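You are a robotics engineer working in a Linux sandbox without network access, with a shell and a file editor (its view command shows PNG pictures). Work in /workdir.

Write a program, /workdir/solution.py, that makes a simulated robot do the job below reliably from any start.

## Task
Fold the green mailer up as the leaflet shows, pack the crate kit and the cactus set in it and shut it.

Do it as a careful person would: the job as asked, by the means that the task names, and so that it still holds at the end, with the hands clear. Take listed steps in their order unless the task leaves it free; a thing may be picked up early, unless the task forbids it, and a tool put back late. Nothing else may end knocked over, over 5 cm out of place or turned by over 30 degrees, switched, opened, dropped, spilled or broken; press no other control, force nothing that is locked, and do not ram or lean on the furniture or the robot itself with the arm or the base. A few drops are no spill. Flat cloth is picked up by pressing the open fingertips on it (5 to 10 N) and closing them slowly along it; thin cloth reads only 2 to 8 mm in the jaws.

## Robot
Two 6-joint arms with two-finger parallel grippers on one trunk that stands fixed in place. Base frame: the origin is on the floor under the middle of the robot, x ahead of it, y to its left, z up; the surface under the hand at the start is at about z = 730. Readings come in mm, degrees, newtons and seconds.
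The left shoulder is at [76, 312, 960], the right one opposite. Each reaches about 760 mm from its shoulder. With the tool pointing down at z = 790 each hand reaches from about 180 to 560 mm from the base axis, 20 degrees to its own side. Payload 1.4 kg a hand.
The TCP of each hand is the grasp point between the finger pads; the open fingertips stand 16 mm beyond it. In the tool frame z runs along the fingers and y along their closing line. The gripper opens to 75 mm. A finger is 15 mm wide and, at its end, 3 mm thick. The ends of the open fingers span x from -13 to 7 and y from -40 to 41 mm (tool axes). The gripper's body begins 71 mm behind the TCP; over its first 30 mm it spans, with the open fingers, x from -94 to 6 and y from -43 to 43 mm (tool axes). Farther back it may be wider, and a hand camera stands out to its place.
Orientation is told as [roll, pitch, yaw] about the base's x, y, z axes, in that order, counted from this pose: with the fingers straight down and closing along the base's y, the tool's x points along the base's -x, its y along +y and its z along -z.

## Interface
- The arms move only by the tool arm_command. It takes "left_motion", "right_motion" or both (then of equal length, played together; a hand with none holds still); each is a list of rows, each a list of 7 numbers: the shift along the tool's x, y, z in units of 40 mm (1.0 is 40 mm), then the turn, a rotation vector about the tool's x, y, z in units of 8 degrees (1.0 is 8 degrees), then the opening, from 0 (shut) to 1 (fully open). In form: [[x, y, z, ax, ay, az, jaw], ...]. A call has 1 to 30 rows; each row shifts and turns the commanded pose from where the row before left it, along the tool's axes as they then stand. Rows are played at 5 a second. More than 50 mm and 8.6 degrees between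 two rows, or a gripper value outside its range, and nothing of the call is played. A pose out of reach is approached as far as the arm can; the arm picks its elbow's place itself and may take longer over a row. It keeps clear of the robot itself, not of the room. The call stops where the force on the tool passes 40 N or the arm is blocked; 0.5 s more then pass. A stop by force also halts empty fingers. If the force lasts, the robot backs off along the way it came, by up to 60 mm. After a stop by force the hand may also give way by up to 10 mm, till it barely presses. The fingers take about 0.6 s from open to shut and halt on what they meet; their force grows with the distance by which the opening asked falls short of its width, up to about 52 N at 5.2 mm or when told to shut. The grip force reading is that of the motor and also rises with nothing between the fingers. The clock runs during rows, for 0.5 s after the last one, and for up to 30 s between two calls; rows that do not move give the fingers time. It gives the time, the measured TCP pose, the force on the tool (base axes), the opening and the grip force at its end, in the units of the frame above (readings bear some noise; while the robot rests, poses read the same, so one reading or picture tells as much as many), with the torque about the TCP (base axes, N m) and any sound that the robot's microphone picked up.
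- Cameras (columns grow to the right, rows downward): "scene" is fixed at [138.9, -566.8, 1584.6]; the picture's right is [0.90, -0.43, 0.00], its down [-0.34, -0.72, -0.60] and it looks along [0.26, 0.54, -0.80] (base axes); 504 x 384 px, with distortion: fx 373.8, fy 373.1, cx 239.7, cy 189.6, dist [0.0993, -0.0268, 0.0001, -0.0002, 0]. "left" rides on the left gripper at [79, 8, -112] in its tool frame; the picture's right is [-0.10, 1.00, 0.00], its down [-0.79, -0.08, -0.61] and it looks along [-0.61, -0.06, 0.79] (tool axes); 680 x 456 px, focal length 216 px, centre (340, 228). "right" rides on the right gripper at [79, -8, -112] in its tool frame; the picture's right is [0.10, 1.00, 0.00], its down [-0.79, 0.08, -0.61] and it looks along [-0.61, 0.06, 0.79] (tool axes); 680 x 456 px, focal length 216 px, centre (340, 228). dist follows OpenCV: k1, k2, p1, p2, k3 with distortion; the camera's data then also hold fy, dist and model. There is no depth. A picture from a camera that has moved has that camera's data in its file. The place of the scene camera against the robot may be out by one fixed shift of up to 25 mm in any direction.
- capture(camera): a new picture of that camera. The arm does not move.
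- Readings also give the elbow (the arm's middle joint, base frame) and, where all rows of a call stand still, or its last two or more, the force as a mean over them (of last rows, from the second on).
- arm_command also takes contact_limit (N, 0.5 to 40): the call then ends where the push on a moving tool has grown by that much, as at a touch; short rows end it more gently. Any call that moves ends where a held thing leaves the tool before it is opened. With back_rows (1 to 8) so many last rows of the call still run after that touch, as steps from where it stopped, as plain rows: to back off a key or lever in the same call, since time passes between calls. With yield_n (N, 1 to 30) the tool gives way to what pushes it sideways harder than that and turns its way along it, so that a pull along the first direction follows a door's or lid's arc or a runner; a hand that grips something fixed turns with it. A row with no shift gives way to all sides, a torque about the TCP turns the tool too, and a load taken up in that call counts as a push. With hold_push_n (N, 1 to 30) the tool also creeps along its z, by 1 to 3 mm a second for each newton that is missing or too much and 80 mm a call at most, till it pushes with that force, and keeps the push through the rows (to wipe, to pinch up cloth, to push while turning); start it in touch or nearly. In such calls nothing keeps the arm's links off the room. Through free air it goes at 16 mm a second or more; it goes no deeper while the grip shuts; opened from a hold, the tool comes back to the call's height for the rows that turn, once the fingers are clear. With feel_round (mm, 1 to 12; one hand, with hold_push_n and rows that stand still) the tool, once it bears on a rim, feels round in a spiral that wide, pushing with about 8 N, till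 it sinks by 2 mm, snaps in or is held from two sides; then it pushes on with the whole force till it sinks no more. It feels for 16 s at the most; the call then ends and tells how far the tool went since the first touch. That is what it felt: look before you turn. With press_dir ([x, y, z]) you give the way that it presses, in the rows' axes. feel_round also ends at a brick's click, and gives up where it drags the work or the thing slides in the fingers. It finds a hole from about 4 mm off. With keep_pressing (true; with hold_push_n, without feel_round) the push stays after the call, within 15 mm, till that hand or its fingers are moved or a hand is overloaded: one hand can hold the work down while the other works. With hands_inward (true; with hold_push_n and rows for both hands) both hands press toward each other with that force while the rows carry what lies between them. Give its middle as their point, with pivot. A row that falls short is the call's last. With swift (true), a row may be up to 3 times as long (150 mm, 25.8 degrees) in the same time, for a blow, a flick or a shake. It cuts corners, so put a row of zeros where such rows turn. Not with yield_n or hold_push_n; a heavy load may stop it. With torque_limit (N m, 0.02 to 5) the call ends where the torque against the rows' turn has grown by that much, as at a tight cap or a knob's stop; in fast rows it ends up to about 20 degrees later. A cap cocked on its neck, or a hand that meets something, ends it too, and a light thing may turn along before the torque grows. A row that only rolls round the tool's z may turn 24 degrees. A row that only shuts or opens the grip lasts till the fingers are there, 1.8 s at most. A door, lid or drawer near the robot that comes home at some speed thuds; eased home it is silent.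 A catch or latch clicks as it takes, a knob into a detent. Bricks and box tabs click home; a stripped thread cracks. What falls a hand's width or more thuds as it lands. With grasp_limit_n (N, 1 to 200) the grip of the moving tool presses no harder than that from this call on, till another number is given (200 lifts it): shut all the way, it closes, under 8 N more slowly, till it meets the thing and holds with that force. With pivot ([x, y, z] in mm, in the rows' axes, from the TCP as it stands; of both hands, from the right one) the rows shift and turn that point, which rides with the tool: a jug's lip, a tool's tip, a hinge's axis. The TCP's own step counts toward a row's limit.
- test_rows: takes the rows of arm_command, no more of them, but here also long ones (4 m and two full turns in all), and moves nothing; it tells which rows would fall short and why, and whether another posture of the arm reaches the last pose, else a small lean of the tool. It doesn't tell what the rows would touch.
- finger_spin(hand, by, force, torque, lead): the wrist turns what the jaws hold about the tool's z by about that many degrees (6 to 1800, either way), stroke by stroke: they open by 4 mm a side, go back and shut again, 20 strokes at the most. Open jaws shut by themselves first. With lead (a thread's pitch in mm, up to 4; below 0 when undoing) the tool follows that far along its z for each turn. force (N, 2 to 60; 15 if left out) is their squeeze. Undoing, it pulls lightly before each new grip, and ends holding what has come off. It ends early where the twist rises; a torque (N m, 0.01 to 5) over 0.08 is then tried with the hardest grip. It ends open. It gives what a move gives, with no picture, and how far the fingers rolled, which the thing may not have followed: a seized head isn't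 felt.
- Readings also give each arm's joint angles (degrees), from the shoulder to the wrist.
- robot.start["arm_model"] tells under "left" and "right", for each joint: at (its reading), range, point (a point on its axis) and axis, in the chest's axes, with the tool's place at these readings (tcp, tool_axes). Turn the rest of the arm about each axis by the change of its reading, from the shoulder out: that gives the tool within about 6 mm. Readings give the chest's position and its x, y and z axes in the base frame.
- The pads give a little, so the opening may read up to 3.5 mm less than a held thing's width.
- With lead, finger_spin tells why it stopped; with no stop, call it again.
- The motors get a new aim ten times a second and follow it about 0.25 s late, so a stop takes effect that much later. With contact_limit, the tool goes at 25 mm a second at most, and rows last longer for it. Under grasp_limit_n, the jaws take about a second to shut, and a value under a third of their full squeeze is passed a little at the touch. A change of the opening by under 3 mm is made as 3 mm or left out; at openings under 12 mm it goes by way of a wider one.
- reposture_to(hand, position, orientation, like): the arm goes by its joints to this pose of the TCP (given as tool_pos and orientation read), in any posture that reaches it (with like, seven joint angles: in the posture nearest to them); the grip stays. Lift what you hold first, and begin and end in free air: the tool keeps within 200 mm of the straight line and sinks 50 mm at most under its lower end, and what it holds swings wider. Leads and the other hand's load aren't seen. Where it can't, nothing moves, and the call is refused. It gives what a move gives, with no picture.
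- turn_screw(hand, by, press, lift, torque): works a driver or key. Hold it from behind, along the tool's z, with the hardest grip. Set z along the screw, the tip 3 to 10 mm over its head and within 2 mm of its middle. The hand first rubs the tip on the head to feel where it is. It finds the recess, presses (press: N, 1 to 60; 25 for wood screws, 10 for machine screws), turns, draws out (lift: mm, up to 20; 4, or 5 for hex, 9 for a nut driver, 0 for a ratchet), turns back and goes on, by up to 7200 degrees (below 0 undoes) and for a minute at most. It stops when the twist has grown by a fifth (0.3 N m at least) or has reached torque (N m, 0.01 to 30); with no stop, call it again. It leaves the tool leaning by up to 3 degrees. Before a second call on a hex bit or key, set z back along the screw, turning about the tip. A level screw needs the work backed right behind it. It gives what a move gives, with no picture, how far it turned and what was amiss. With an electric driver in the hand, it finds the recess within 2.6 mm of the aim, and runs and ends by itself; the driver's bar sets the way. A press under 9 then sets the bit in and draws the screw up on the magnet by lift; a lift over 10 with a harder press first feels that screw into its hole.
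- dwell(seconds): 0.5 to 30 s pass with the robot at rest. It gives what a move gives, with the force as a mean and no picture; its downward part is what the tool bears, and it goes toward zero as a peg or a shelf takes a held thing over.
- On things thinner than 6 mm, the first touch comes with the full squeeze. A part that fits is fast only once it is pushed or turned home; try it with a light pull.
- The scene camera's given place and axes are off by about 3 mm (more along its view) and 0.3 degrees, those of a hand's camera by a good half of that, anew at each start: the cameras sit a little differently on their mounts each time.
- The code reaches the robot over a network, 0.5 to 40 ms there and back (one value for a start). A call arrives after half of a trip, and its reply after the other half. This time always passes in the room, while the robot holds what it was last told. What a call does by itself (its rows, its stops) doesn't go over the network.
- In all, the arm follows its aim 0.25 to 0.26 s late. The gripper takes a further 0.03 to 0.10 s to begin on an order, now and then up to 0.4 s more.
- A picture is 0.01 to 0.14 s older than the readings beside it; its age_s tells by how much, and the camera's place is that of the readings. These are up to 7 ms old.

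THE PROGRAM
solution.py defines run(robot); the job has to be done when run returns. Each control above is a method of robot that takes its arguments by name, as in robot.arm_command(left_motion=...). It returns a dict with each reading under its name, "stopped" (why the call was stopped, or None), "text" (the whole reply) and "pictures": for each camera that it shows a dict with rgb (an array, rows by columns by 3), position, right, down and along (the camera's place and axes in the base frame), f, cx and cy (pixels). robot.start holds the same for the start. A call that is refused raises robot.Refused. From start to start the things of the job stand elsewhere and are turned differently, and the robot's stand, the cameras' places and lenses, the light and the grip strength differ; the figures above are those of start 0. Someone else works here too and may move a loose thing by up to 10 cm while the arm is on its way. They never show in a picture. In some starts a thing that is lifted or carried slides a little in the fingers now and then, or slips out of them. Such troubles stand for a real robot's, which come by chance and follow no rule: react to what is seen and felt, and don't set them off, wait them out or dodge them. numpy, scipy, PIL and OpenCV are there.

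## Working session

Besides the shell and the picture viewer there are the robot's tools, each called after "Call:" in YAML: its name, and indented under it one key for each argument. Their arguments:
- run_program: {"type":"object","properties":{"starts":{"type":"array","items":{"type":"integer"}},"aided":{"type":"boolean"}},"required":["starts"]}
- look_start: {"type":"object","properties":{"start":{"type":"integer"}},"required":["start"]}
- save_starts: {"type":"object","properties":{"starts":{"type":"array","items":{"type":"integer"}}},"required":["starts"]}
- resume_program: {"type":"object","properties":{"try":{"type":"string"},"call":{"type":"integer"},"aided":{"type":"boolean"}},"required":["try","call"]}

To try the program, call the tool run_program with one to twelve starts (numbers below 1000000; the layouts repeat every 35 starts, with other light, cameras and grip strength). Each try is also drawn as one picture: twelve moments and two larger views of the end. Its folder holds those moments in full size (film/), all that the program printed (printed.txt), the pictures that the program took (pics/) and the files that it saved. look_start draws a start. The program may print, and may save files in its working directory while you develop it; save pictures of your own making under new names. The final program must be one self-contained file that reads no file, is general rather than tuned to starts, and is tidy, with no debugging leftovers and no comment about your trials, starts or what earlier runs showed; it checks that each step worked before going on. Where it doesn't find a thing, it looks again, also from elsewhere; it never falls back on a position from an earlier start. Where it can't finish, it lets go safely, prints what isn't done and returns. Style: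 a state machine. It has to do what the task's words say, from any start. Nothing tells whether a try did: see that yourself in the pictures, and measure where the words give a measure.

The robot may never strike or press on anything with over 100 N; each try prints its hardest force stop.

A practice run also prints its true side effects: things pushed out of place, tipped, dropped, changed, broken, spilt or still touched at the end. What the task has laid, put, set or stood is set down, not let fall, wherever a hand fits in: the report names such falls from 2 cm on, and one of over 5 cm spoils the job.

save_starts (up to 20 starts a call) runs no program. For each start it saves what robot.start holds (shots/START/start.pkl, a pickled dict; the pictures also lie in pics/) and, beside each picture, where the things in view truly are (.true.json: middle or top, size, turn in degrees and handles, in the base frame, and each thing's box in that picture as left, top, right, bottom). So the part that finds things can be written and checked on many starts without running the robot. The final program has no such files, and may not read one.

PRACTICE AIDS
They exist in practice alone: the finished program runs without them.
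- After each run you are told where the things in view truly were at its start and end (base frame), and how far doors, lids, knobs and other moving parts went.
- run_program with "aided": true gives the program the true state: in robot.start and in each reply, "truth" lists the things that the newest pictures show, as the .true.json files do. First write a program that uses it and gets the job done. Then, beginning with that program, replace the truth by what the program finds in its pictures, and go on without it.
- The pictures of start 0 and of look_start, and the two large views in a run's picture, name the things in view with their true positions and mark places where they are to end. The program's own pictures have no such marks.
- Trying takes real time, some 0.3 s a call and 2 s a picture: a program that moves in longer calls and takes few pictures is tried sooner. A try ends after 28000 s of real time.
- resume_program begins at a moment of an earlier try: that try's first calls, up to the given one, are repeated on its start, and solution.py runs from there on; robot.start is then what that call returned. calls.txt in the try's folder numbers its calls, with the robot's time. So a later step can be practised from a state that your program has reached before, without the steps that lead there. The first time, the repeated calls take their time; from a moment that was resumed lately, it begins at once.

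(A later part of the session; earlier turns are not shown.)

```bash
cd /workdir && cat src/a_core.py src/b_view.py
```

```text
"""Folds a roll-end mailer, packs two small boxes in it and shuts it."""
import re
from collections import namedtuple
from functools import partial

import cv2
import numpy as np
from scipy.optimize import least_squares, minimize

# ---------------------------------------------------------------- geometry
TABLE_Z = 730.0
TIP = 16.0  # the fingertips stand this far beyond the TCP
DOWN = np.diag([-1.0, 1.0, -1.0])
EX, EY, EZ = np.eye(3)
HANDS = ("left", "right")


class Trouble(Exception):
    """A step that did not work."""


def vec(*a):
    return np.array(a, float)


def unit(v):
    v = np.asarray(v, float)
    return v / np.linalg.norm(v)


def rotv(v):
    """Rotation matrix of a rotation vector in radians."""
    return cv2.Rodrigues(np.asarray(v, float))[0]


def logm(R):
    return cv2.Rodrigues(np.ascontiguousarray(R))[0].ravel()


def turn(axis, deg):
    return rotv(np.asarray(axis, float) * np.radians(deg))


def from_rpy(r, p, y):
    return turn(EZ, y) @ turn(EY, p) @ turn(EX, r) @ DOWN


def sin(deg):
    return np.sin(np.radians(deg))


def cos(deg):
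    return np.cos(np.radians(deg))


def wrap(deg):
    return (deg + 180.0) % 360.0 - 180.0


def tool_frame(along, back):
    """Tool axes: fingers along `along`, the camera's side toward `back`."""
    z = unit(along)
    x = unit(np.asarray(back, float) - z * (z @ back))
    return np.column_stack([x, np.cross(z, x), z])


# ---------------------------------------------------------------- one arm
JOINTS = [0, 1, 3, 4, 5, 6]
GAIN = vec(80, 80, 80, 10, 10, 10)  # N m per radian
LAG = vec(0.2, 0.6, 0.35, 0.25, 0.35, 0.3)  # degrees that friction holds a joint back
# calibration: joint offsets, camera shift and turn, sag under weight, backlash
CAL_MEAN = np.r_[np.zeros(12), 0, 0.03, 0.08, 0.35, 0.1, 0, -0.12, np.zeros(5)]
CAL_SPREAD = np.r_[[2.0] * 6, [1.5] * 3, [0.2] * 3, 0.01, 0.03, 0.06, 0.2, 0.2, 0.01, [0.08] * 6]


class Arm:
    """Kinematics of one arm, with the difference between read and true pose."""

    def __init__(self, start, side):
        model = start["arm_model"][side]
        chest = np.array(start["chest position"], float)
        self.side = side
        self.sign = 1 if side == "left" else -1
        self.q0 = np.array(model["at"])[JOINTS]
        self.limits = np.array(model["range"])[JOINTS]
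        self.points = np.array(model["point"])[JOINTS] + chest
        self.axes = np.array([unit(a) for a in np.array(model["axis"])[JOINTS]])
        self.tcp0 = np.array(model["tcp"]) + chest
        u, _, vt = np.linalg.svd(np.array(model["tool_axes"]).T)
        self.rot0 = u @ vt
        self.cal = CAL_MEAN.copy()
        self.way = np.zeros(6)  # the way that each joint last went
        self.lag = np.array([-LAG, LAG])
        self.jaw = 1.0
        self.q = self.q0.copy()
        self.read(start)
        self.sync()

    def chain(self, q):
        R, t = np.eye(3), np.zeros(3)
        points, axes = np.zeros((6, 3)), np.zeros((6, 3))
        for i in range(6):
            points[i], axes[i] = R @ self.points[i] + t, R @ self.axes[i]
            step = rotv(self.axes[i] * np.radians(q[i] - self.q0[i]))
            t = t + R @ (self.points[i] - step @ self.points[i])
            R = R @ step
        return R @ self.tcp0 + t, R @ self.rot0, points, axes

    def fk(self, q):
        return self.chain(q)[:2]

    def ik(self, p, R, q=None):
        """Joint angles for a TCP pose, or None."""
        if q is None:
            d = p - self.points[0]
            q = vec(-self.sign * np.degrees(np.arctan2(d[1], d[0])), 45, 70, 50, 90, 0)
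            Rq = self.fk(q)[1]
            q[5] = self.sign * np.degrees(np.arctan2(R[:, 0] @ Rq[:, 1], R[:, 0] @ Rq[:, 0])) * (Rq[:, 2] @ self.chain(q)[3][5]) * self.sign
        q = np.array(q, float)
        for _ in range(40):
            pc, Rc, points, axes = self.chain(q)
            err = np.r_[p - pc, 200 * logm(R @ Rc.T)]
            if np.abs(err).max() < 0.02:
                return q
            jac = np.vstack([np.cross(axes, pc - points).T, 200 * axes.T])
            dq = np.degrees(np.linalg.solve(jac.T @ jac + 25 * np.eye(6), jac.T @ err))
            q = q + dq * min(1.0, 25 / np.abs(dq).max())
        return None

    def margin(self, q):
        """Degrees from the nearest joint limit."""
        if q is None:
            return -99.0
        return min((q - self.limits[:, 0]).min(), (self.limits[:, 1] - q).min())

    def weight_torque(self, q):
        p, R, pts, axes = self.chain(q)
        middles = [(pts[1] + pts[2]) / 2, (pts[2] + pts[3]) / 2, pts[4], p - R @ vec(40, 0, 110)]
        torque = np.zeros(6)
        for middle, kg, n in zip(middles, (1.3, 1.0, 0.8, 0.7), (2, 3, 4, 6)):
            d = middle - pts[:n]
            torque[:n] += 0.0098 * kg * (d[:, 0] * axes[:n, 1] - d[:, 1] * axes[:n, 0])
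        return torque

    def slack(self, q, way, cal=None, torque=None):
        """True minus read joint angles."""
        cal = self.cal if cal is None else cal
        torque = self.weight_torque(q) if torque is None else torque
        return cal[:6] + cal[12:18] * torque + cal[18:24] * way

    def read(self, reply):
        s = self.side
        self.read_pose = np.array(reply[s + "_tool_pos"], float), from_rpy(*reply[s + "_orientation"])
        rough = np.array(reply[s + "_joint angles"], float)[JOINTS]
        fine = self.ik(*self.read_pose, rough)
        self.q = rough if fine is None else (rough + fine) / 2
        self.gap = reply[s + "_finger_gap"]
        self.force = np.array(reply[s + "_wrist_force"], float)

    def sync(self):
        """Takes the commanded pose to be where the arm is."""
        self.cmd = self.read_pose
        self.q_cmd = self.q.copy()
        self.q_aim = self.q.copy()
        self.push = np.zeros(4)
        self.trim = np.zeros(6)  # how far the commands lead, to bear an unforeseen load

    def pose(self):
        """True place of the fingertips and the tool's axes."""
        return self.pose_at(self.q)

    def pose_at(self, q):
        p, R = self.fk(q + self.slack(q, self.way))
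        return p + TIP * R[:, 2], R

    def aim(self):
        return self.pose_at(self.q_aim)

    def hulls(self, whole):
        """Corner points of convex pieces that enclose the hand, or the whole arm."""
        tip, R = self.pose()

        def slab(x0, x1, y0, y1, z):
            return [tip + R @ vec(x, y, -z) for x in (x0, x1) for y in (y0, y1)]

        half = self.gap / 2
        out = [slab(-96, 8, -46, 46, 85) + slab(-96, 8, -46, 46, 120), slab(-80, -8, -36, 36, 120) + slab(-80, -8, -36, 36, 175)]
        for s in (-1, 1):
            knee = slab(-28, 7, s * half, s * (half + 13), 35)
            out += [slab(-8, 7, s * half, s * (half + 4), -1) + knee, knee + slab(-90, 7, s * half * 0.3, s * (half * 0.3 + 34), 85)]
        if whole:
            out.append(slab(-20, 102, -24, 24, 112) + slab(-20, 102, -24, 24, 160))
            joints = self.chain(self.q + self.cal[:6])[2]
            ball = 55 * np.vstack([np.eye(3), -np.eye(3), np.mgrid[-1:2:2, -1:2:2, -1:2:2].reshape(3, -1).T * 0.58])
            out += [np.vstack([a + ball, b + ball]) for a, b in zip(joints, joints[1:])]
        return [np.array(points) for points in out]

    def solve(self, tip, R, q=None):
        """Joint readings at which the fingertips truly have this pose, or None."""
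        q = self.ik(tip - TIP * R[:, 2], R, q)
        if q is None:
            return None
        return q - self.slack(q - self.slack(q, self.way), self.way)

    def reach(self, tip, R):
        return self.margin(self.solve(tip, R))

    def reaching(self, tip, pitch=0.0, twist=np.eye(3)):
        """Tool axes that point away from the shoulder, pitched no farther than it takes to get there; or None."""
        bearing = np.degrees(np.arctan2(*(tip - self.points[0])[1::-1]))
        tools = (turn(EZ, bearing) @ turn(EY, pitch - more) @ twist @ DOWN for more in range(0, 65, 5))
        return next((R for R in tools if self.reach(tip, R) > 8), None)

    def row(self, q, push, jaw, assist=1.0):
        """The next row: aims at joint angles q, ahead of friction, pushing with `push` newtons."""
        self.way = np.clip(self.way + (q - self.q_aim) / 0.1, -1, 1)
        self.q_aim, self.push, self.jaw = q, push, jaw
        lag = self.lag.mean(0) + assist * self.way * (self.lag[1] - self.lag[0]) / 2
        return self.row_to(q + lag + self.trim + self.wind_up(q, push))

    def wind_up(self, q, push):
        if not push.any():
            return np.zeros(6)
        p, R, points, axes = self.chain(q)
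        spot = p + TIP * R[:, 2] + push[3] * R[:, 1]
        return np.degrees(np.cross(axes, spot - points) @ push[:3] / 1000 / GAIN)

    def row_to(self, q_cmd):
        q_cmd = np.clip(q_cmd, self.limits[:, 0] + 0.5, self.limits[:, 1] - 0.5)
        p0, R0 = self.cmd
        p, R = self.fk(q_cmd)
        shift, spin = R0.T @ (p - p0), np.degrees(logm(R0.T @ R))
        share = min(1.0, 49 / max(np.linalg.norm(shift), 1e-9), 8.5 / max(np.linalg.norm(spin), 1e-9))
        shift, spin = shift * share, spin * share
        self.cmd = p0 + R0 @ shift, R0 @ rotv(np.radians(spin))
        self.q_cmd = q_cmd
        return [float(x) for x in (*(shift / 40), *(spin / 8), self.jaw)]

    def learn_lag(self):
        """At rest in free air: notes how far each joint stays behind its command."""
        seen = self.q_cmd - self.q
        for j in range(6):
            if abs(self.way[j]) > 0.99 and abs(self.q_aim[j] - self.q[j]) < 0.8:
                k = int(self.way[j] > 0)
                self.lag[k, j] += 0.3 * (seen[j] - self.lag[k, j])

    def mend_row(self):
        """A row that takes out what is left between aim and reading."""
        err = self.q_aim - self.q
        q_cmd = self.q_cmd.copy()
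        for j in np.flatnonzero(np.abs(err) > vec(0.06, 0.06, 0.07, 0.12, 0.15, 0.3)):
            way = np.sign(err[j])
            mid, half = self.lag[:, j].mean(), (self.lag[1, j] - self.lag[0, j]) / 2
            if way * (self.q_cmd[j] - self.q[j] - mid) > 0.5 * half:
                q_cmd[j] += err[j]
            else:
                q_cmd[j] = self.q_aim[j] + mid + 0.9 * way * half
            self.way[j] = way
        return self.row_to(q_cmd)


class Way:
    """A waypoint: fingertips' place, tool axes, and how to get there."""

    def __init__(self, tip=None, R=None, jaw=None, push=None, speed=30.0, rows=1, joints=False):
        self.tip, self.R, self.jaw, self.push = tip, R, jaw, push
        self.speed, self.rows, self.joints = speed, rows, joints


# ---------------------------------------------------------------- both arms
class Rig:
    """Plays waypoints on both arms."""

    def __init__(self, robot):
        self.robot = robot
        self.reply = robot.start
        self.arm = {side: Arm(robot.start, side) for side in HANDS}
        self.sounds = []
        self.scene_mend = None

    def plan(self, arm, ways):
        """Joint angles, push and opening for each row of a list of waypoints."""
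        steps = []
        q, push, jaw = arm.q_aim, arm.push, arm.jaw
        tip, R = arm.aim()
        for way in ways:
            tip1 = tip if way.tip is None else np.asarray(way.tip, float)
            R1 = R if way.R is None else way.R
            push1 = push if way.push is None else np.r_[way.push, 0.0][:4]
            jaw1 = jaw if way.jaw is None else way.jaw
            spin = logm(R.T @ R1)
            n = max(way.rows, np.linalg.norm(tip1 - tip) / way.speed,
                    np.degrees(np.linalg.norm(spin)) / min(7.0, way.speed * 0.6))
            q_from, q_to = q, arm.solve(tip1, R1) if way.joints else None
            if way.joints:
                if arm.margin(q_to) < 1:
                    raise Trouble("the %s hand cannot reach %s" % (arm.side, np.round(tip1)))
                poses = [arm.fk(q + (q_to - q) * k / 8) for k in range(9)]
                n = max([n] + [8 * max(np.linalg.norm(b[0] - a[0]) / way.speed,
                                       np.degrees(np.linalg.norm(logm(a[1].T @ b[1]))) / 7)
                               for a, b in zip(poses, poses[1:])])
            n = int(np.ceil(n - 1e-6))
            for k in range(1, n + 1):
                s = k / n
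                if way.joints:
                    q = q_from + (q_to - q_from) * s
                elif way.tip is not None or way.R is not None:
                    q = arm.solve(tip + (tip1 - tip) * s, R @ rotv(spin * s), q)
                    if arm.margin(q) < 0.5:
                        raise Trouble("the %s hand cannot reach %s" % (arm.side, np.round(tip1)))
                steps.append((q, push + (push1 - push) * s, jaw + (jaw1 - jaw) * s))
            tip, R, push, jaw = tip1, R1, push1, jaw1
        return steps

    def send(self, rows, **options):
        """Plays rows and tells how many were done: fewer only if the fingers lost touch with something."""
        reply = self.robot.arm_command(**{side + "_motion": r for side, r in rows.items()}, **options)
        self.reply = reply
        for arm in self.arm.values():
            arm.read(reply)
        self.sounds += [line for line in reply["text"].split("\n") if "sound" in line or "click" in line]
        stop = reply["stopped"] or "".join(str(reply[key]) for key in reply if "reach" in key)
        if not stop:
            return max(len(r) for r in rows.values())
        for side in rows:
            self.arm[side].sync()
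        if "left the tool" not in stop:
            raise Trouble("a move was cut short: " + stop)
        return int(re.search(r"stopped in row (\d+)", reply["text"] + "stopped in row 1").group(1)) - 1

    def move(self, left=(), right=(), free=False, carrying=False, **options):
        """Plays the waypoints; `free` says that the hands end in free air, `carrying` that a thing must stay in them."""
        plans = {side: self.plan(self.arm[side], ways) for side, ways in zip(HANDS, (left, right)) if ways}
        first, total, stops = 0, max(len(p) for p in plans.values()), 0
        while first < total:
            count = min(30, total - first)
            rows = {}
            for side, steps in plans.items():
                arm = self.arm[side]
                if first < len(steps):
                    part = [arm.row(*step) for step in steps[first:first + count]]
                    rows[side] = part + [[0.0] * 6 + [arm.jaw]] * (count - len(part))
            done = self.send(rows, **options)
            first, stops = first + done, stops + (done < count)
            if stops > (0 if carrying else 5):
                raise Trouble("something slipped from the fingers")
        if free:
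            for side in plans:
                self.arm[side].learn_lag()

    def go(self, side, *ways, **options):
        self.move(**{side: ways}, **options)

    def settle(self, *sides, within=0.8, tries=3):
        """In free air: corrects until the fingertips are where they were aimed."""
        for _ in range(tries):
            off = [s for s in sides if np.linalg.norm(self.arm[s].pose()[0] - self.arm[s].aim()[0]) > within]
            if not off:
                return
            self.send({s: [self.arm[s].mend_row()] for s in off})

    def wait(self, seconds):
        reply = self.robot.dwell(seconds=seconds)
        for arm in self.arm.values():
            arm.read(reply)

    def picture(self, name):
        return self.robot.capture(camera=name)["pictures"][name]

    def look(self, name):
        return View(name, self.picture(name), self.arm, self.scene_mend)


# ---------------------------------------------------------------- pictures
class View:
    """A picture with its camera; a hand's camera is placed by the arm's calibration."""

    def __init__(self, name, picture, arms, mend=None):
        self.name = name
        self.rgb = np.asarray(picture["rgb"])
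        self.f = vec(picture["f"], picture.get("fy", picture["f"]))
        self.centre = vec(picture["cx"], picture["cy"])
        self.dist = np.asarray(picture.get("dist", np.zeros(5)), float)
        u, _, vt = np.linalg.svd(np.column_stack([picture[k] for k in ("right", "down", "along")]))
        self.R, self.p = u @ vt, np.array(picture["position"], float)
        self.arm = arm = arms.get(name)
        if arm is not None:
            tcp, tool = arm.read_pose
            self.mount = tool.T @ self.R, tool.T @ (self.p - tcp)
            self.q, self.way = arm.q.copy(), arm.way.copy()
            self.torque = arm.weight_torque(self.q)
            self.R, self.p = self.placed(arm.cal)
        elif mend is not None:
            self.R, self.p = mend[0] @ self.R, self.p + mend[1]
        self.nudge = np.zeros(6)
        self.free = self.unhidden(arms)
        f = self.rgb.astype(np.float32)
        self.green = cv2.GaussianBlur((f[..., 1] - f[..., 0]) / (f.sum(-1) + 20), (0, 0), 0.7)
        self.mix = f[..., 1] - 0.85 * f[..., 0]

    def placed(self, cal):
        tcp, tool = self.arm.fk(self.q + self.arm.slack(self.q, self.way, cal, self.torque))
        return tool @ rotv(np.radians(cal[9:12])) @ self.mount[0], tcp + tool @ (self.mount[1] + cal[6:9])

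    def mend(self, nudge):
        """Shifts (mm) and turns (degrees) the camera by `nudge` from where it was placed."""
        step, self.nudge = nudge - self.nudge, nudge
        self.R, self.p = rotv(np.radians(step[3:])) @ self.R, self.p + step[:3]

    def unhidden(self, arms):
        """1 where the robot itself does not hide the scene."""
        mask = np.ones(self.rgb.shape[:2], np.uint8)
        for arm in arms.values():
            for hull in arm.hulls(whole=arm is not self.arm):
                hull = hull[(hull - self.p) @ self.R[:, 2] > 8]
                if len(hull) > 2:
                    uv = np.clip(self.project(hull), -3000, 3000).astype(np.int32)
                    cv2.fillConvexPoly(mask, cv2.convexHull(uv), 0)
        return cv2.erode(mask, np.ones((7, 7), np.uint8), borderValue=0).astype(np.float32)

    def project(self, points, R=None, p=None):
        c = (points - (self.p if p is None else p)) @ (self.R if R is None else R)
        xy = c[..., :2] / np.maximum(c[..., 2:], 1.0)
        if self.dist.any():
            r2 = np.minimum((xy * xy).sum(-1, keepdims=True), 2.0)
            xy = xy * (1 + self.dist[0] * r2 + self.dist[1] * r2 * r2)
        return xy * self.f + self.centre

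    def rays(self, uv):
        seen = xy = (uv - self.centre) / self.f
        for _ in range(4 * self.dist.any()):
            r2 = np.minimum((xy * xy).sum(-1, keepdims=True), 2.0)
            xy = seen / (1 + self.dist[0] * r2 + self.dist[1] * r2 * r2)
        return np.concatenate([xy, np.ones_like(xy[..., :1])], -1) @ self.R.T

    def on_plane(self, uv, z):
        rays = self.rays(uv)
        return self.p + rays * ((z - self.p[2]) / np.minimum(rays[..., 2:], -1e-3))

    def edges(self, uv, normal, reach):
        """Pixels along each normal to where the green ends, and whether it does."""
        s = np.arange(-reach - 3, reach + 3.01, 0.5)
        line = uv[:, None] + s[None, :, None] * normal[:, None]
        g = sample(self.green, line)
        before, after = g[:, :-12], np.minimum.reduce([g[:, k:len(s) - 12 + k] for k in (8, 10, 12)])
        valid = (before > GREEN) & (after < 0.45 * before) & (sample(self.free, line)[:, 6:-6] > 0.99)
        score = valid * (g[:, 4:-8] - g[:, 8:-4]) * (1 - 0.4 * np.abs(s[6:-6]) / reach)
        k, rows = score.argmax(1), np.arange(len(uv))[:, None]
        window = sample(self.mix, line)[rows, k[:, None] + np.arange(13)]
        window[:, 6:] = np.minimum.accumulate(window[:, 6:], axis=1)
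        share = (window - window[:, -1:]) / np.maximum(window[:, :1] - window[:, -1:], 1e-3)
        return s[k] + 0.5 * (np.clip(share, 0, 1).sum(1) - 0.5), score.max(1) > 0.02


GREEN = 0.05  # the least green index of the card


def sample(image, uv):
    flat = np.clip(uv, -9, 9999).astype(np.float32).reshape(-1, 2)
    rows = np.pad(flat, ((0, -len(flat) % 1000 or 1000), (0, 0))).reshape(-1, 1000, 2)
    return cv2.remap(image, rows, None, cv2.INTER_LINEAR).ravel()[:len(flat)].reshape(uv.shape[:-1])
```

```bash
cd /workdir && cat src/c_model.py src/c_pack.py src/d_cal.py
```

```text
# ---------------------------------------------------------------- the mailer
# Box axes: u along the long side, v toward the lid, w up; the origin lies under the middle of the base.
CARD = 3.0
HALF_U, HALF_V = 83.2, 48.6  # the base's creases
EAR_U, WING_U = 80.0, 72.0
TOP_U, INNER_U, END_U = 141.3, 148.1, 204.5
FRONT_V, LID_V, TUCK_V, TIP_V = 106.0, 106.7, 200.3, 252.4
SIGN = {"left": -1, "right": 1}
SURE, LIKELY = 0.68, 0.5  # shares of the outline that fit a picture
OTHER = {"left": "right", "right": "left"}


def mirrored(half, flip):
    return half + [(u * flip[0], v * flip[1]) for u, v in half[::-1]]


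def cut_pattern():
    """Each panel's parent, the way it lies from its crease, the crease's distance, and its outline."""
    tuck = [(67.5, TUCK_V), (67.5, 232.4), (64.8, 242.4), (57.5, 249.7), (47.5, TIP_V)]
    ear = [(EAR_U, 51.5), (120.5, 51.5), (124.8, 55.5), (124.8, 88), (99.5, 103), (EAR_U, 104)]
    wing = [(WING_U, 108.7), (82, 111), (92, 116.4), (100, 122.7), (109.5, 133), (121.2, 149), (121.2, 176.7),
            (WING_U, 194)]
    panels = {
        "base": (None, (0, 0), 0, mirrored([(HALF_U, -HALF_V), (HALF_U, HALF_V)], (-1, 1))),
        "front": ("base", (0, -1), HALF_V, mirrored([(EAR_U, -HALF_V), (EAR_U, -FRONT_V)], (-1, 1))),
        "back": ("base", (0, 1), HALF_V, mirrored([(EAR_U, HALF_V), (EAR_U, LID_V)], (-1, 1))),
        "lid": ("back", (0, 1), LID_V, mirrored([(WING_U, LID_V), (WING_U, TUCK_V)], (-1, 1))),
        "tuck": ("lid", (0, 1), TUCK_V, mirrored(tuck, (-1, 1))),
    }
    for side, s in SIGN.items():
        for name, parent, crease, outline in (
                ("front ear", "front", EAR_U, [(u, -v) for u, v in ear]),
                ("back ear", "back", EAR_U, ear),
                ("wing", "lid", WING_U, wing),
                ("outer", "base", HALF_U, mirrored([(HALF_U, 49.8), (TOP_U, 49.8)], (1, -1))),
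                ("top", side + " outer", TOP_U, mirrored([(TOP_U, 45.9), (INNER_U, 45.5)], (1, -1))),
                ("inner", side + " top", INNER_U, mirrored([(INNER_U, 45.5), (END_U, 42.6)], (1, -1)))):
            panels[side + " " + name] = (parent, (s, 0), crease, [(s * u, v) for u, v in outline])
    return panels


class Panel:
    """One flat piece of the blank, in the axes of the unfolded blank."""

    def __init__(self, name, parent, way, crease, outline):
        self.name, self.parent = name, parent
        self.way = vec(*way, 0)
        self.hinge, self.axis = self.way * crease + EZ * CARD / 2, np.cross(self.way, EZ)
        self.corners = np.array(outline, float)
        self.sides = np.roll(self.corners, -1, 0) - self.corners
        self.normals = np.array([unit([d[1], -d[0]]) for d in self.sides])
        self.normals *= np.sign(self.normals[0] @ (self.corners[0] - self.corners.mean(0)))
        self.offsets = (self.normals * self.corners).sum(1)

    def holds(self, uv):
        return (uv @ self.normals.T < self.offsets).all(-1)

    def rim(self, panels):
        """Points along the outline, their outward normals, and whether the card is cut there."""
        rows = []
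        for a, d, n in zip(self.corners, self.sides, self.normals):
            count = max(1, int(np.linalg.norm(d) / 4))
            rows += [[*(a + d * (k + 0.5) / count), 0, *n, 0] for k in range(count)]
        points, normals = np.array(rows)[:, :3], np.array(rows)[:, 3:]
        cut = ~np.any([p.holds((points + 0.8 * normals)[:, :2]) for p in panels], axis=0)
        plain = ~cut | (np.abs(points[:, :2]).min(1) > 12)  # all but the thumb notch and the tabs
        return points[plain], normals[plain], cut[plain]


PANELS = {name: Panel(name, *data) for name, data in cut_pattern().items()}
RIMS = {name: panel.rim(PANELS.values()) for name, panel in PANELS.items()}


def lineage(name):
    return [name] + lineage(PANELS[name].parent) if PANELS[name].parent else []


class Mailer:
    """Where the mailer lies and how far each crease is folded."""

    def __init__(self, place, angles=None):
        self.place = np.array(place, float)
        self.angle = dict(angles or {name: 0.0 for name in PANELS})

    @property
    def R(self):
        return turn(EZ, self.place[2])

    def at(self, *uvw):
        return vec(*self.place[:2], TABLE_Z) + self.R @ vec(*uvw)

    def toward(self, *uvw):
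        return self.R @ vec(*uvw)

    def local(self, point):
        return (point - self.at(0, 0, 0)) @ self.R

    def covers(self, point, margin):
        """Whether the flat blank comes within `margin` of a point."""
        ring = [self.local(point + margin * vec(cos(t), sin(t), 0))[:2] for t in range(0, 360, 20)]
        return any(panel.holds(np.array(ring)).any() for panel in PANELS.values())

    def frames(self):
        out = {"base": (self.R, self.at(0, 0, 0))}
        for name, panel in PANELS.items():
            if panel.parent:
                R, p = out[panel.parent]
                fold = turn(panel.axis, self.angle[name])
                out[name] = R @ fold, p + R @ (panel.hinge - fold @ panel.hinge)
        return out

    def depth(self, frames, origin, rays, levels):
        """How far along each ray the first panel is met."""
        nearest = np.full(len(rays), np.inf)
        for name, (R, p) in frames.items():
            o, d = (origin - p) @ R, rays @ R
            for w in levels:
                t = (w - o[2]) / (d[:, 2] + 1e-12)
                met = (t > 0) & (t < nearest) & PANELS[name].holds(o[:2] + t[:, None] * d[:, :2])
                nearest[met] = t[met]
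        return nearest

    def outline(self, view, names=PANELS):
        """The rim points where green should end in this picture: panel, point, pixel, normal."""
        frames, parts = self.frames(), []
        for name in names:
            (R, p), (points, normals, cut) = frames[name], RIMS[name]
            face = CARD if (view.p - p) @ R[:, 2] > CARD / 2 else 0.0
            near, far = ((points + EZ * w) @ R.T + p for w in (face, CARD - face))
            facing = np.abs((view.p - near) @ R[:, 2]) > 0.12 * np.linalg.norm(view.p - near, axis=1)
            parts.append((np.full(len(cut), list(PANELS).index(name)), near, far, normals @ R.T,
                          np.cross(normals, EZ) @ R.T, cut, facing))
        owner, near, far, out, along, cut, facing = (np.concatenate(x) for x in zip(*parts))
        uv = view.project(near)
        n = (view.project(near + along) - uv)[:, ::-1] * (1, -1)
        n /= np.linalg.norm(n, axis=1)[:, None] + 1e-9
        n *= np.sign(((view.project(near + out) - uv) * n).sum(1))[:, None]
        band = ((view.project(far) - uv) * n).sum(1)
        thick = ~cut & (band > 0)  # a fold's back is green as well
        near[thick], uv[thick] = far[thick], view.project(far[thick])
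        z = (near - view.p) @ view.R[:, 2]
        ok = facing & (z > 20) & (sample(view.free, uv) > 0.99)
        owner, near, uv, n, band, cut, z = (x[ok] for x in (owner, near, uv, n, band, cut, z))
        ok = self.depth(frames, view.p, view.rays(uv), [CARD / 2]) > z - 4
        inside, close, beyond = (np.isfinite(self.depth(frames, view.p, view.rays(uv + k * n), [0.0, CARD]))
                                 for k in (-3.5, 2.0, 4.5))
        ok &= inside & ((cut & (band > 1.6)) | ~(close | beyond))
        return owner[ok], near[ok], uv[ok], n[ok]

    def matches(self, view, reach, names=PANELS):
        """Rim points with their panel, the pixels from there to the green's edge, and the way to it."""
        owner, points, uv, n = self.outline(view, names)
        off, found = view.edges(uv, n, reach)
        return owner, points, np.where(found, off, np.inf), n

    def fit(self, views, loose=(), shift=10.0, names=PANELS, reaches=(12, 8, 5, 3, 2)):
        """Moves the place, the `loose` creases and, slightly, the cameras until the outline lies on the
        pictures' edges; gives the share of the outline that fits."""
        loose, own = list(loose), 3 + len(loose)
        spread = np.r_[shift, shift, shift / 3, [12.0] * len(loose), np.tile([1.2] * 3 + [0.5] * 3, len(views))]
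        first = np.r_[self.place, [self.angle[k] for k in loose], np.zeros(6 * len(views))]
        moves = np.array([[k in lineage(name) for k in loose] for name in PANELS], bool)
        x = np.r_[first[:own], np.ravel([view.nudge for view in views])]
        for reach in reaches:
            frames, rows, errors = self.frames(), [], []
            for number, view in enumerate(views):
                owner, points, off, n = self.matches(view, reach, names)
                pulls = [EX, EY, np.cross(EZ, points - self.at(0, 0, 0)) * np.radians(1)]
                for i, k in enumerate(loose):
                    (R, p), panel = frames[k], PANELS[k]
                    pulls.append(np.cross(R @ panel.axis, points - R @ panel.hinge - p)
                                 * np.radians(1) * moves[owner, i, None])
                pulls += [-EX, -EY, -EZ] + [np.cross(a, view.p - points) * np.radians(1) for a in (EX, EY, EZ)]
                uv, jac = view.project(points), np.zeros((len(n), len(x)))
                jac[:, np.r_[:own, own + 6 * number + np.arange(6)]] = np.column_stack(
                    [((view.project(points + d) - uv) * n).sum(1) for d in pulls])
                rows.append(jac)
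                errors.append(off)
            off = np.concatenate(errors)
            jac, err, step = np.vstack(rows)[np.isfinite(off)], off[np.isfinite(off)], np.zeros(len(x))
            for _ in range(6):
                weight = 0.2 / (1 + ((err - jac @ step) / max(0.7, reach / 4)) ** 2)
                normal = jac.T @ (jac * weight[:, None]) + np.diag(spread ** -2.0)
                step = np.linalg.solve(normal, jac.T @ (err * weight) + (first - x) / spread ** 2)
            x = x + step
            self.place = x[:3].copy()
            self.angle.update(zip(loose, x[3:]))
            for view, nudge in zip(views, x[own:].reshape(-1, 6)):
                view.mend(nudge)
        return (np.abs(err - jac @ step) < 1.5).sum() / max(len(off), 40)

    def scan(self, views, name, low, high):
        """Tries one crease's angles; keeps the best and gives how many rim points speak for it."""
        names = [k for k in PANELS if name in lineage(k)]
        angles, scores = np.arange(low, high + 0.1, 2.0 if len(names) > 2 else 3.0), []
        for angle in angles:
            self.angle[name] = angle
            off = np.concatenate([self.matches(view, 4, names)[2] for view in views])
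            scores.append((1.75 * np.exp(-off ** 2 / 8) - 0.75).sum())
        self.angle[name] = angles[np.argmax(scores)]
        return max(scores)

    def track(self, views, ranges, shift):
        """Finds the place and the creases that lie somewhere in their ranges; gives the share that fits."""
        steady = [k for k in PANELS if not set(lineage(k)) & set(ranges)]
        for names in (steady, PANELS):
            self.fit(views, (), shift, names)
            for name, span in ranges.items():
                self.scan(views, name, *span)
        return self.fit(views, ranges, shift, reaches=(4, 3, 2))

    def cover(self, views, places):
        """For each place: how well the mailer's shape covers green and leaves the rest free."""
        own = Mailer((0, 0, 0), self.angle).frames()
        grid = np.mgrid[-208:209:13, -104:254:13].reshape(2, -1).T + 0.1
        body = np.vstack([np.pad(grid[PANELS[name].holds(grid)], ((0, 0), (0, 1))) @ R.T + p + R[:, 2] * CARD / 2
                          for name, (R, p) in own.items()])
        c, s = np.cos(np.radians(places[:, 2:])), np.sin(np.radians(places[:, 2:]))
        points = np.stack([places[:, :1] + c * body[:, 0] - s * body[:, 1],
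                           places[:, 1:2] + s * body[:, 0] + c * body[:, 1], 0 * c + body[:, 2]], -1)
        return sum(sample(np.clip((view.green - GREEN) * 40, -1, 1) * view.free, view.project(points)).mean(1)
                   for view in views)

    def search(self, views, span, spin):
        """Looks for the mailer within `span` mm and `spin` degrees of its last place."""
        step = max(span / 12, 4.0)
        while step > 2:
            ks, turns = np.arange(-span, span + 1, step), np.arange(-spin, spin + 0.1, step / 2)
            places = self.place + np.stack(np.meshgrid(ks, ks, turns), -1).reshape(-1, 3)
            scores = np.concatenate([self.cover(views, part) for part in np.array_split(places, len(places) // 2000 + 1)])
            self.place = places[scores.argmax()]
            span, spin, step = step * 1.5, step * 0.75, step / 2.5
        return scores.max()

    def locate(self, views, ranges, shift, enough):
        """Tracks the mailer, searching ever wider while the outline does not fit; gives the share that fits."""
        guesses = [{name: angle} for name in list(ranges)[:1] for angle in np.linspace(*ranges[name], 6)] or [{}]
        best = (-1.0, None)
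        for span, guess in [(0, {})] + [(span, guess) for span in (40, 110) for guess in guesses]:
            trial = Mailer(self.place, {**self.angle, **guess})
            for view in views:
                view.mend(np.zeros(6))
            if span:
                trial.search(views, span, span / 4)
            share = trial.track(views, ranges, 10 if span else shift)
            if share > best[0] + 0.02:
                best = share, trial
            if share > enough:
                break
        if best[0] > LIKELY:
            self.place, self.angle = best[1].place, best[1].angle
        return best[0]


# ---------------------------------------------------------------- the two things to pack
TALL = 17.0
WHITE, WOOD, TAN, GREY = (205, 200, 190), (100, 72, 52), (175, 150, 95), (150, 145, 138)
ORANGE, PINK = (160, 78, 34), (170, 52, 105)


def tones(rgb):
    """Lightness and two colour balances, which shade and exposure only shift."""
    r, g, b = np.moveaxis(np.log(np.asarray(rgb, np.float32) + 12), -1, 0)
    return np.stack([g, 1.5 * (r - g), 2.0 * (b - g)], -1)


class Pack:
    """A flat carton, known by its label: patches (half width, from, to, colour) on white."""

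    def __init__(self, name, side, length, width, patches):
        self.name, self.side, self.half, self.patches = name, side, vec(length, width) / 2, patches
        self.place, self.level = None, TABLE_Z

    def at(self, x=0.0, y=0.0, z=0.0):
        return vec(*self.place[:2], self.level + z) + turn(EZ, self.place[2]) @ vec(x, y, 0)

    def label(self, xy, slant, level):
        """The tones seen at points of the top's plane along rays of this slant, and which points count."""
        top, *sides = ((np.abs(xy + k * TALL * slant) < self.half).all(-1) for k in (0, 0.3, 0.6, 0.95))
        side = np.any(sides, axis=0)
        rgb = np.where(top[..., None], WHITE, np.where(side[..., None], 0.6 * vec(*self.patches[0][3]), WOOD))
        for half, low, high, colour in self.patches:
            rgb[(np.abs(xy[..., 0]) < half) & (xy[..., 1] > low) & (xy[..., 1] < high)] = colour
        near = (np.abs(xy) < self.half + 7).all(-1)
        return tones(rgb), near if level == TABLE_Z else near & (top | side)

    def likeness(self, view, image, place, level):
        """How well the label, laid at this place, agrees with a picture's tones."""
        xy = np.mgrid[-49:49.1:1.5, -33:33.1:1.5].reshape(2, -1).T
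        middle, R = vec(*place[:2], level + TALL), turn(EZ, place[2])
        ray = (middle - view.p) @ R
        drawn, near = self.label(xy, ray[:2] / -ray[2], level)
        uv = view.project(middle + np.pad(xy[near], ((0, 0), (0, 1))) @ R.T)
        weight = sample(view.free, uv)[:, None] + 1e-6
        a, b = (x - (x * weight).sum(0) / weight.sum() for x in (drawn[near], np.stack([sample(c, uv) for c in image], -1)))
        return (a * b * weight).sum() / np.sqrt((a * a * weight).sum() * (b * b * weight).sum() + 1e-9) * min(1.0, weight.mean() / 0.6)

    def candidates(self, view, image, centre, span, level):
        """The places within `span` of the centre that look most like the label."""
        ks = np.arange(-span - 57, span + 58, 3.0)
        grid = np.stack(np.meshgrid(centre[0] + ks, centre[1] + ks, [level + TALL], indexing="ij"), -1)[:, :, 0]
        uv = view.project(grid)
        flat = np.stack([cv2.GaussianBlur(sample(c, uv), (0, 0), 0.7) for c in image], -1)
        best, yaws = np.zeros(flat.shape[:2]), np.zeros(flat.shape[:2])
        for yaw in range(0, 360, 10):
            drawn, near = self.label(np.moveaxis(np.mgrid[-57:58:3, -57:58:3], 0, -1) @ turn(EZ, yaw)[:2, :2], np.zeros(2), level)
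            near = near.astype(np.float32)
            drawn = (drawn - drawn[near > 0].mean(0)) * near[..., None]
            spread = cv2.filter2D((flat ** 2).sum(-1), -1, near) - (cv2.filter2D(flat, -1, near) ** 2).sum(-1) / near.sum()
            score = sum(cv2.filter2D(flat[..., c], -1, drawn[..., c]) for c in range(3))
            score /= np.sqrt((drawn ** 2).sum() * (np.maximum(spread, 0) + 0.03 * near.sum()))
            yaws[score > best] = yaw
            best = np.maximum(best, score)
        best *= (sample(view.free, uv) > 0.5) * np.pad(np.ones((len(ks) - 38,) * 2), 19)
        peaks = np.argwhere((best == cv2.dilate(best, np.ones((11, 11)))) & (best > 0.3))
        return [vec(*grid[i, j, :2], yaws[i, j]) for i, j in sorted(peaks, key=lambda p: -best[tuple(p)])[:4]]

    def find(self, view, centre, span, level=TABLE_Z):
        """Looks for the label near a place; keeps and tells whether it is found."""
        image = [cv2.GaussianBlur(np.ascontiguousarray(c), (0, 0), 0.6) for c in np.moveaxis(tones(view.rgb), -1, 0)]

        def refine(first):
            return minimize(lambda place: -self.likeness(view, image, place, level), first, method="Nelder-Mead",
                            options={"initial_simplex": first + 4 * np.eye(4, 3, -1), "xatol": 0.2, "fatol": 0.002})

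        fits = [refine(first) for first in self.candidates(view, image, centre, span, level)]
        # a coloured side face can pass for the label's strip, so each fit is also tried half a turn round
        fits += [refine(fit.x + turn(EZ, fit.x[2]) @ vec(0, -9, 180)) for fit in fits if -fit.fun > 0.5]
        fits.sort(key=lambda fit: fit.fun)
        self.scores = [-fit.fun for fit in fits]
        if not fits or -fits[0].fun < (0.7 if level == TABLE_Z else 0.62):
            return False
        self.place, self.level = fits[0].x, level
        return True


PACK_ROLL = 20.0


def packs():
    return (Pack("crate kit", "left", 84, 52, [(42, 15.6, 26, ORANGE), (17, -4, 14, TAN), (20, -15, -7, (180, 135, 105)), (20, -23, -17, GREY)]),
            Pack("cactus set", "right", 56, 46, [(28, 13.8, 23, PINK), (18, -5, 9, (165, 160, 130)), (20, -14, -6, (185, 125, 145)),
                                        (19, -20, -15, GREY)]))


# ---------------------------------------------------------------- calibration on the flat blank
def lock_on(view, box, shift=50.0, tilt=10.0):
    """Moves the view's camera until the outline fits; gives the matched points in the box's axes."""
    first_R, first_p = view.R, view.p
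    x, spread = np.zeros(6), np.repeat([shift, np.radians(tilt)], 3)
    for reach in (20, 12, 6, 3, 2):
        _, points, off, n = box.matches(view, reach)
        found = np.isfinite(off)
        points, n = points[found], n[found]
        target = view.project(points) + off[found, None] * n
        if len(points) < 30:
            return None

        def misfit(y):
            err = ((view.project(points, rotv(y[3:]) @ first_R, first_p + y[:3]) - target) * n).sum(1)
            return np.r_[err, y / spread]

        fit = least_squares(misfit, x, loss="cauchy", f_scale=max(0.5, reach / 5), x_scale=spread, max_nfev=12)
        x = fit.x
        view.R, view.p = rotv(x[3:]) @ first_R, first_p + x[:3]
    good = np.abs(fit.fun[:-6]) < 1.0
    if good.sum() < max(40, 0.5 * len(off)):
        return None
    return box.local(points[good]), target[good], n[good]


def calibrate(arms, shots, touches, place):
    """Fits both arms and the blank's place to pictures and touches; gives the place and the misfit in pixels."""
    part = {"left": slice(0, 24), "right": slice(24, 48)}

    def misfit(x):
        out = [(x[:48] - np.tile(CAL_MEAN, 2)) / np.tile(CAL_SPREAD, 2)]
        box = Mailer(x[48:])
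        for side, q, way, height in touches:
            tcp, tool = arms[side].fk(q + arms[side].slack(q, way, x[part[side]]))
            out.append([(tcp[2] + TIP * tool[2, 2] - height) / 0.4])
        for view, (points, target, n) in shots:
            uv = view.project(points @ box.R.T + box.at(0, 0, 0), *view.placed(x[part[view.name]]))
            out.append(((uv - target) * n).sum(1) * 4 / np.sqrt(len(n)))
        return np.concatenate(out)

    fit = least_squares(misfit, np.r_[arms["left"].cal, arms["right"].cal, place],
                        x_scale=np.r_[np.tile(CAL_SPREAD, 2), np.ones(3)], max_nfev=8)
    for side in HANDS:
        arms[side].cal = fit.x[part[side]]
    return fit.x[48:], np.sqrt((fit.fun[48 + len(touches):] ** 2).sum() / len(shots)) / 4
```

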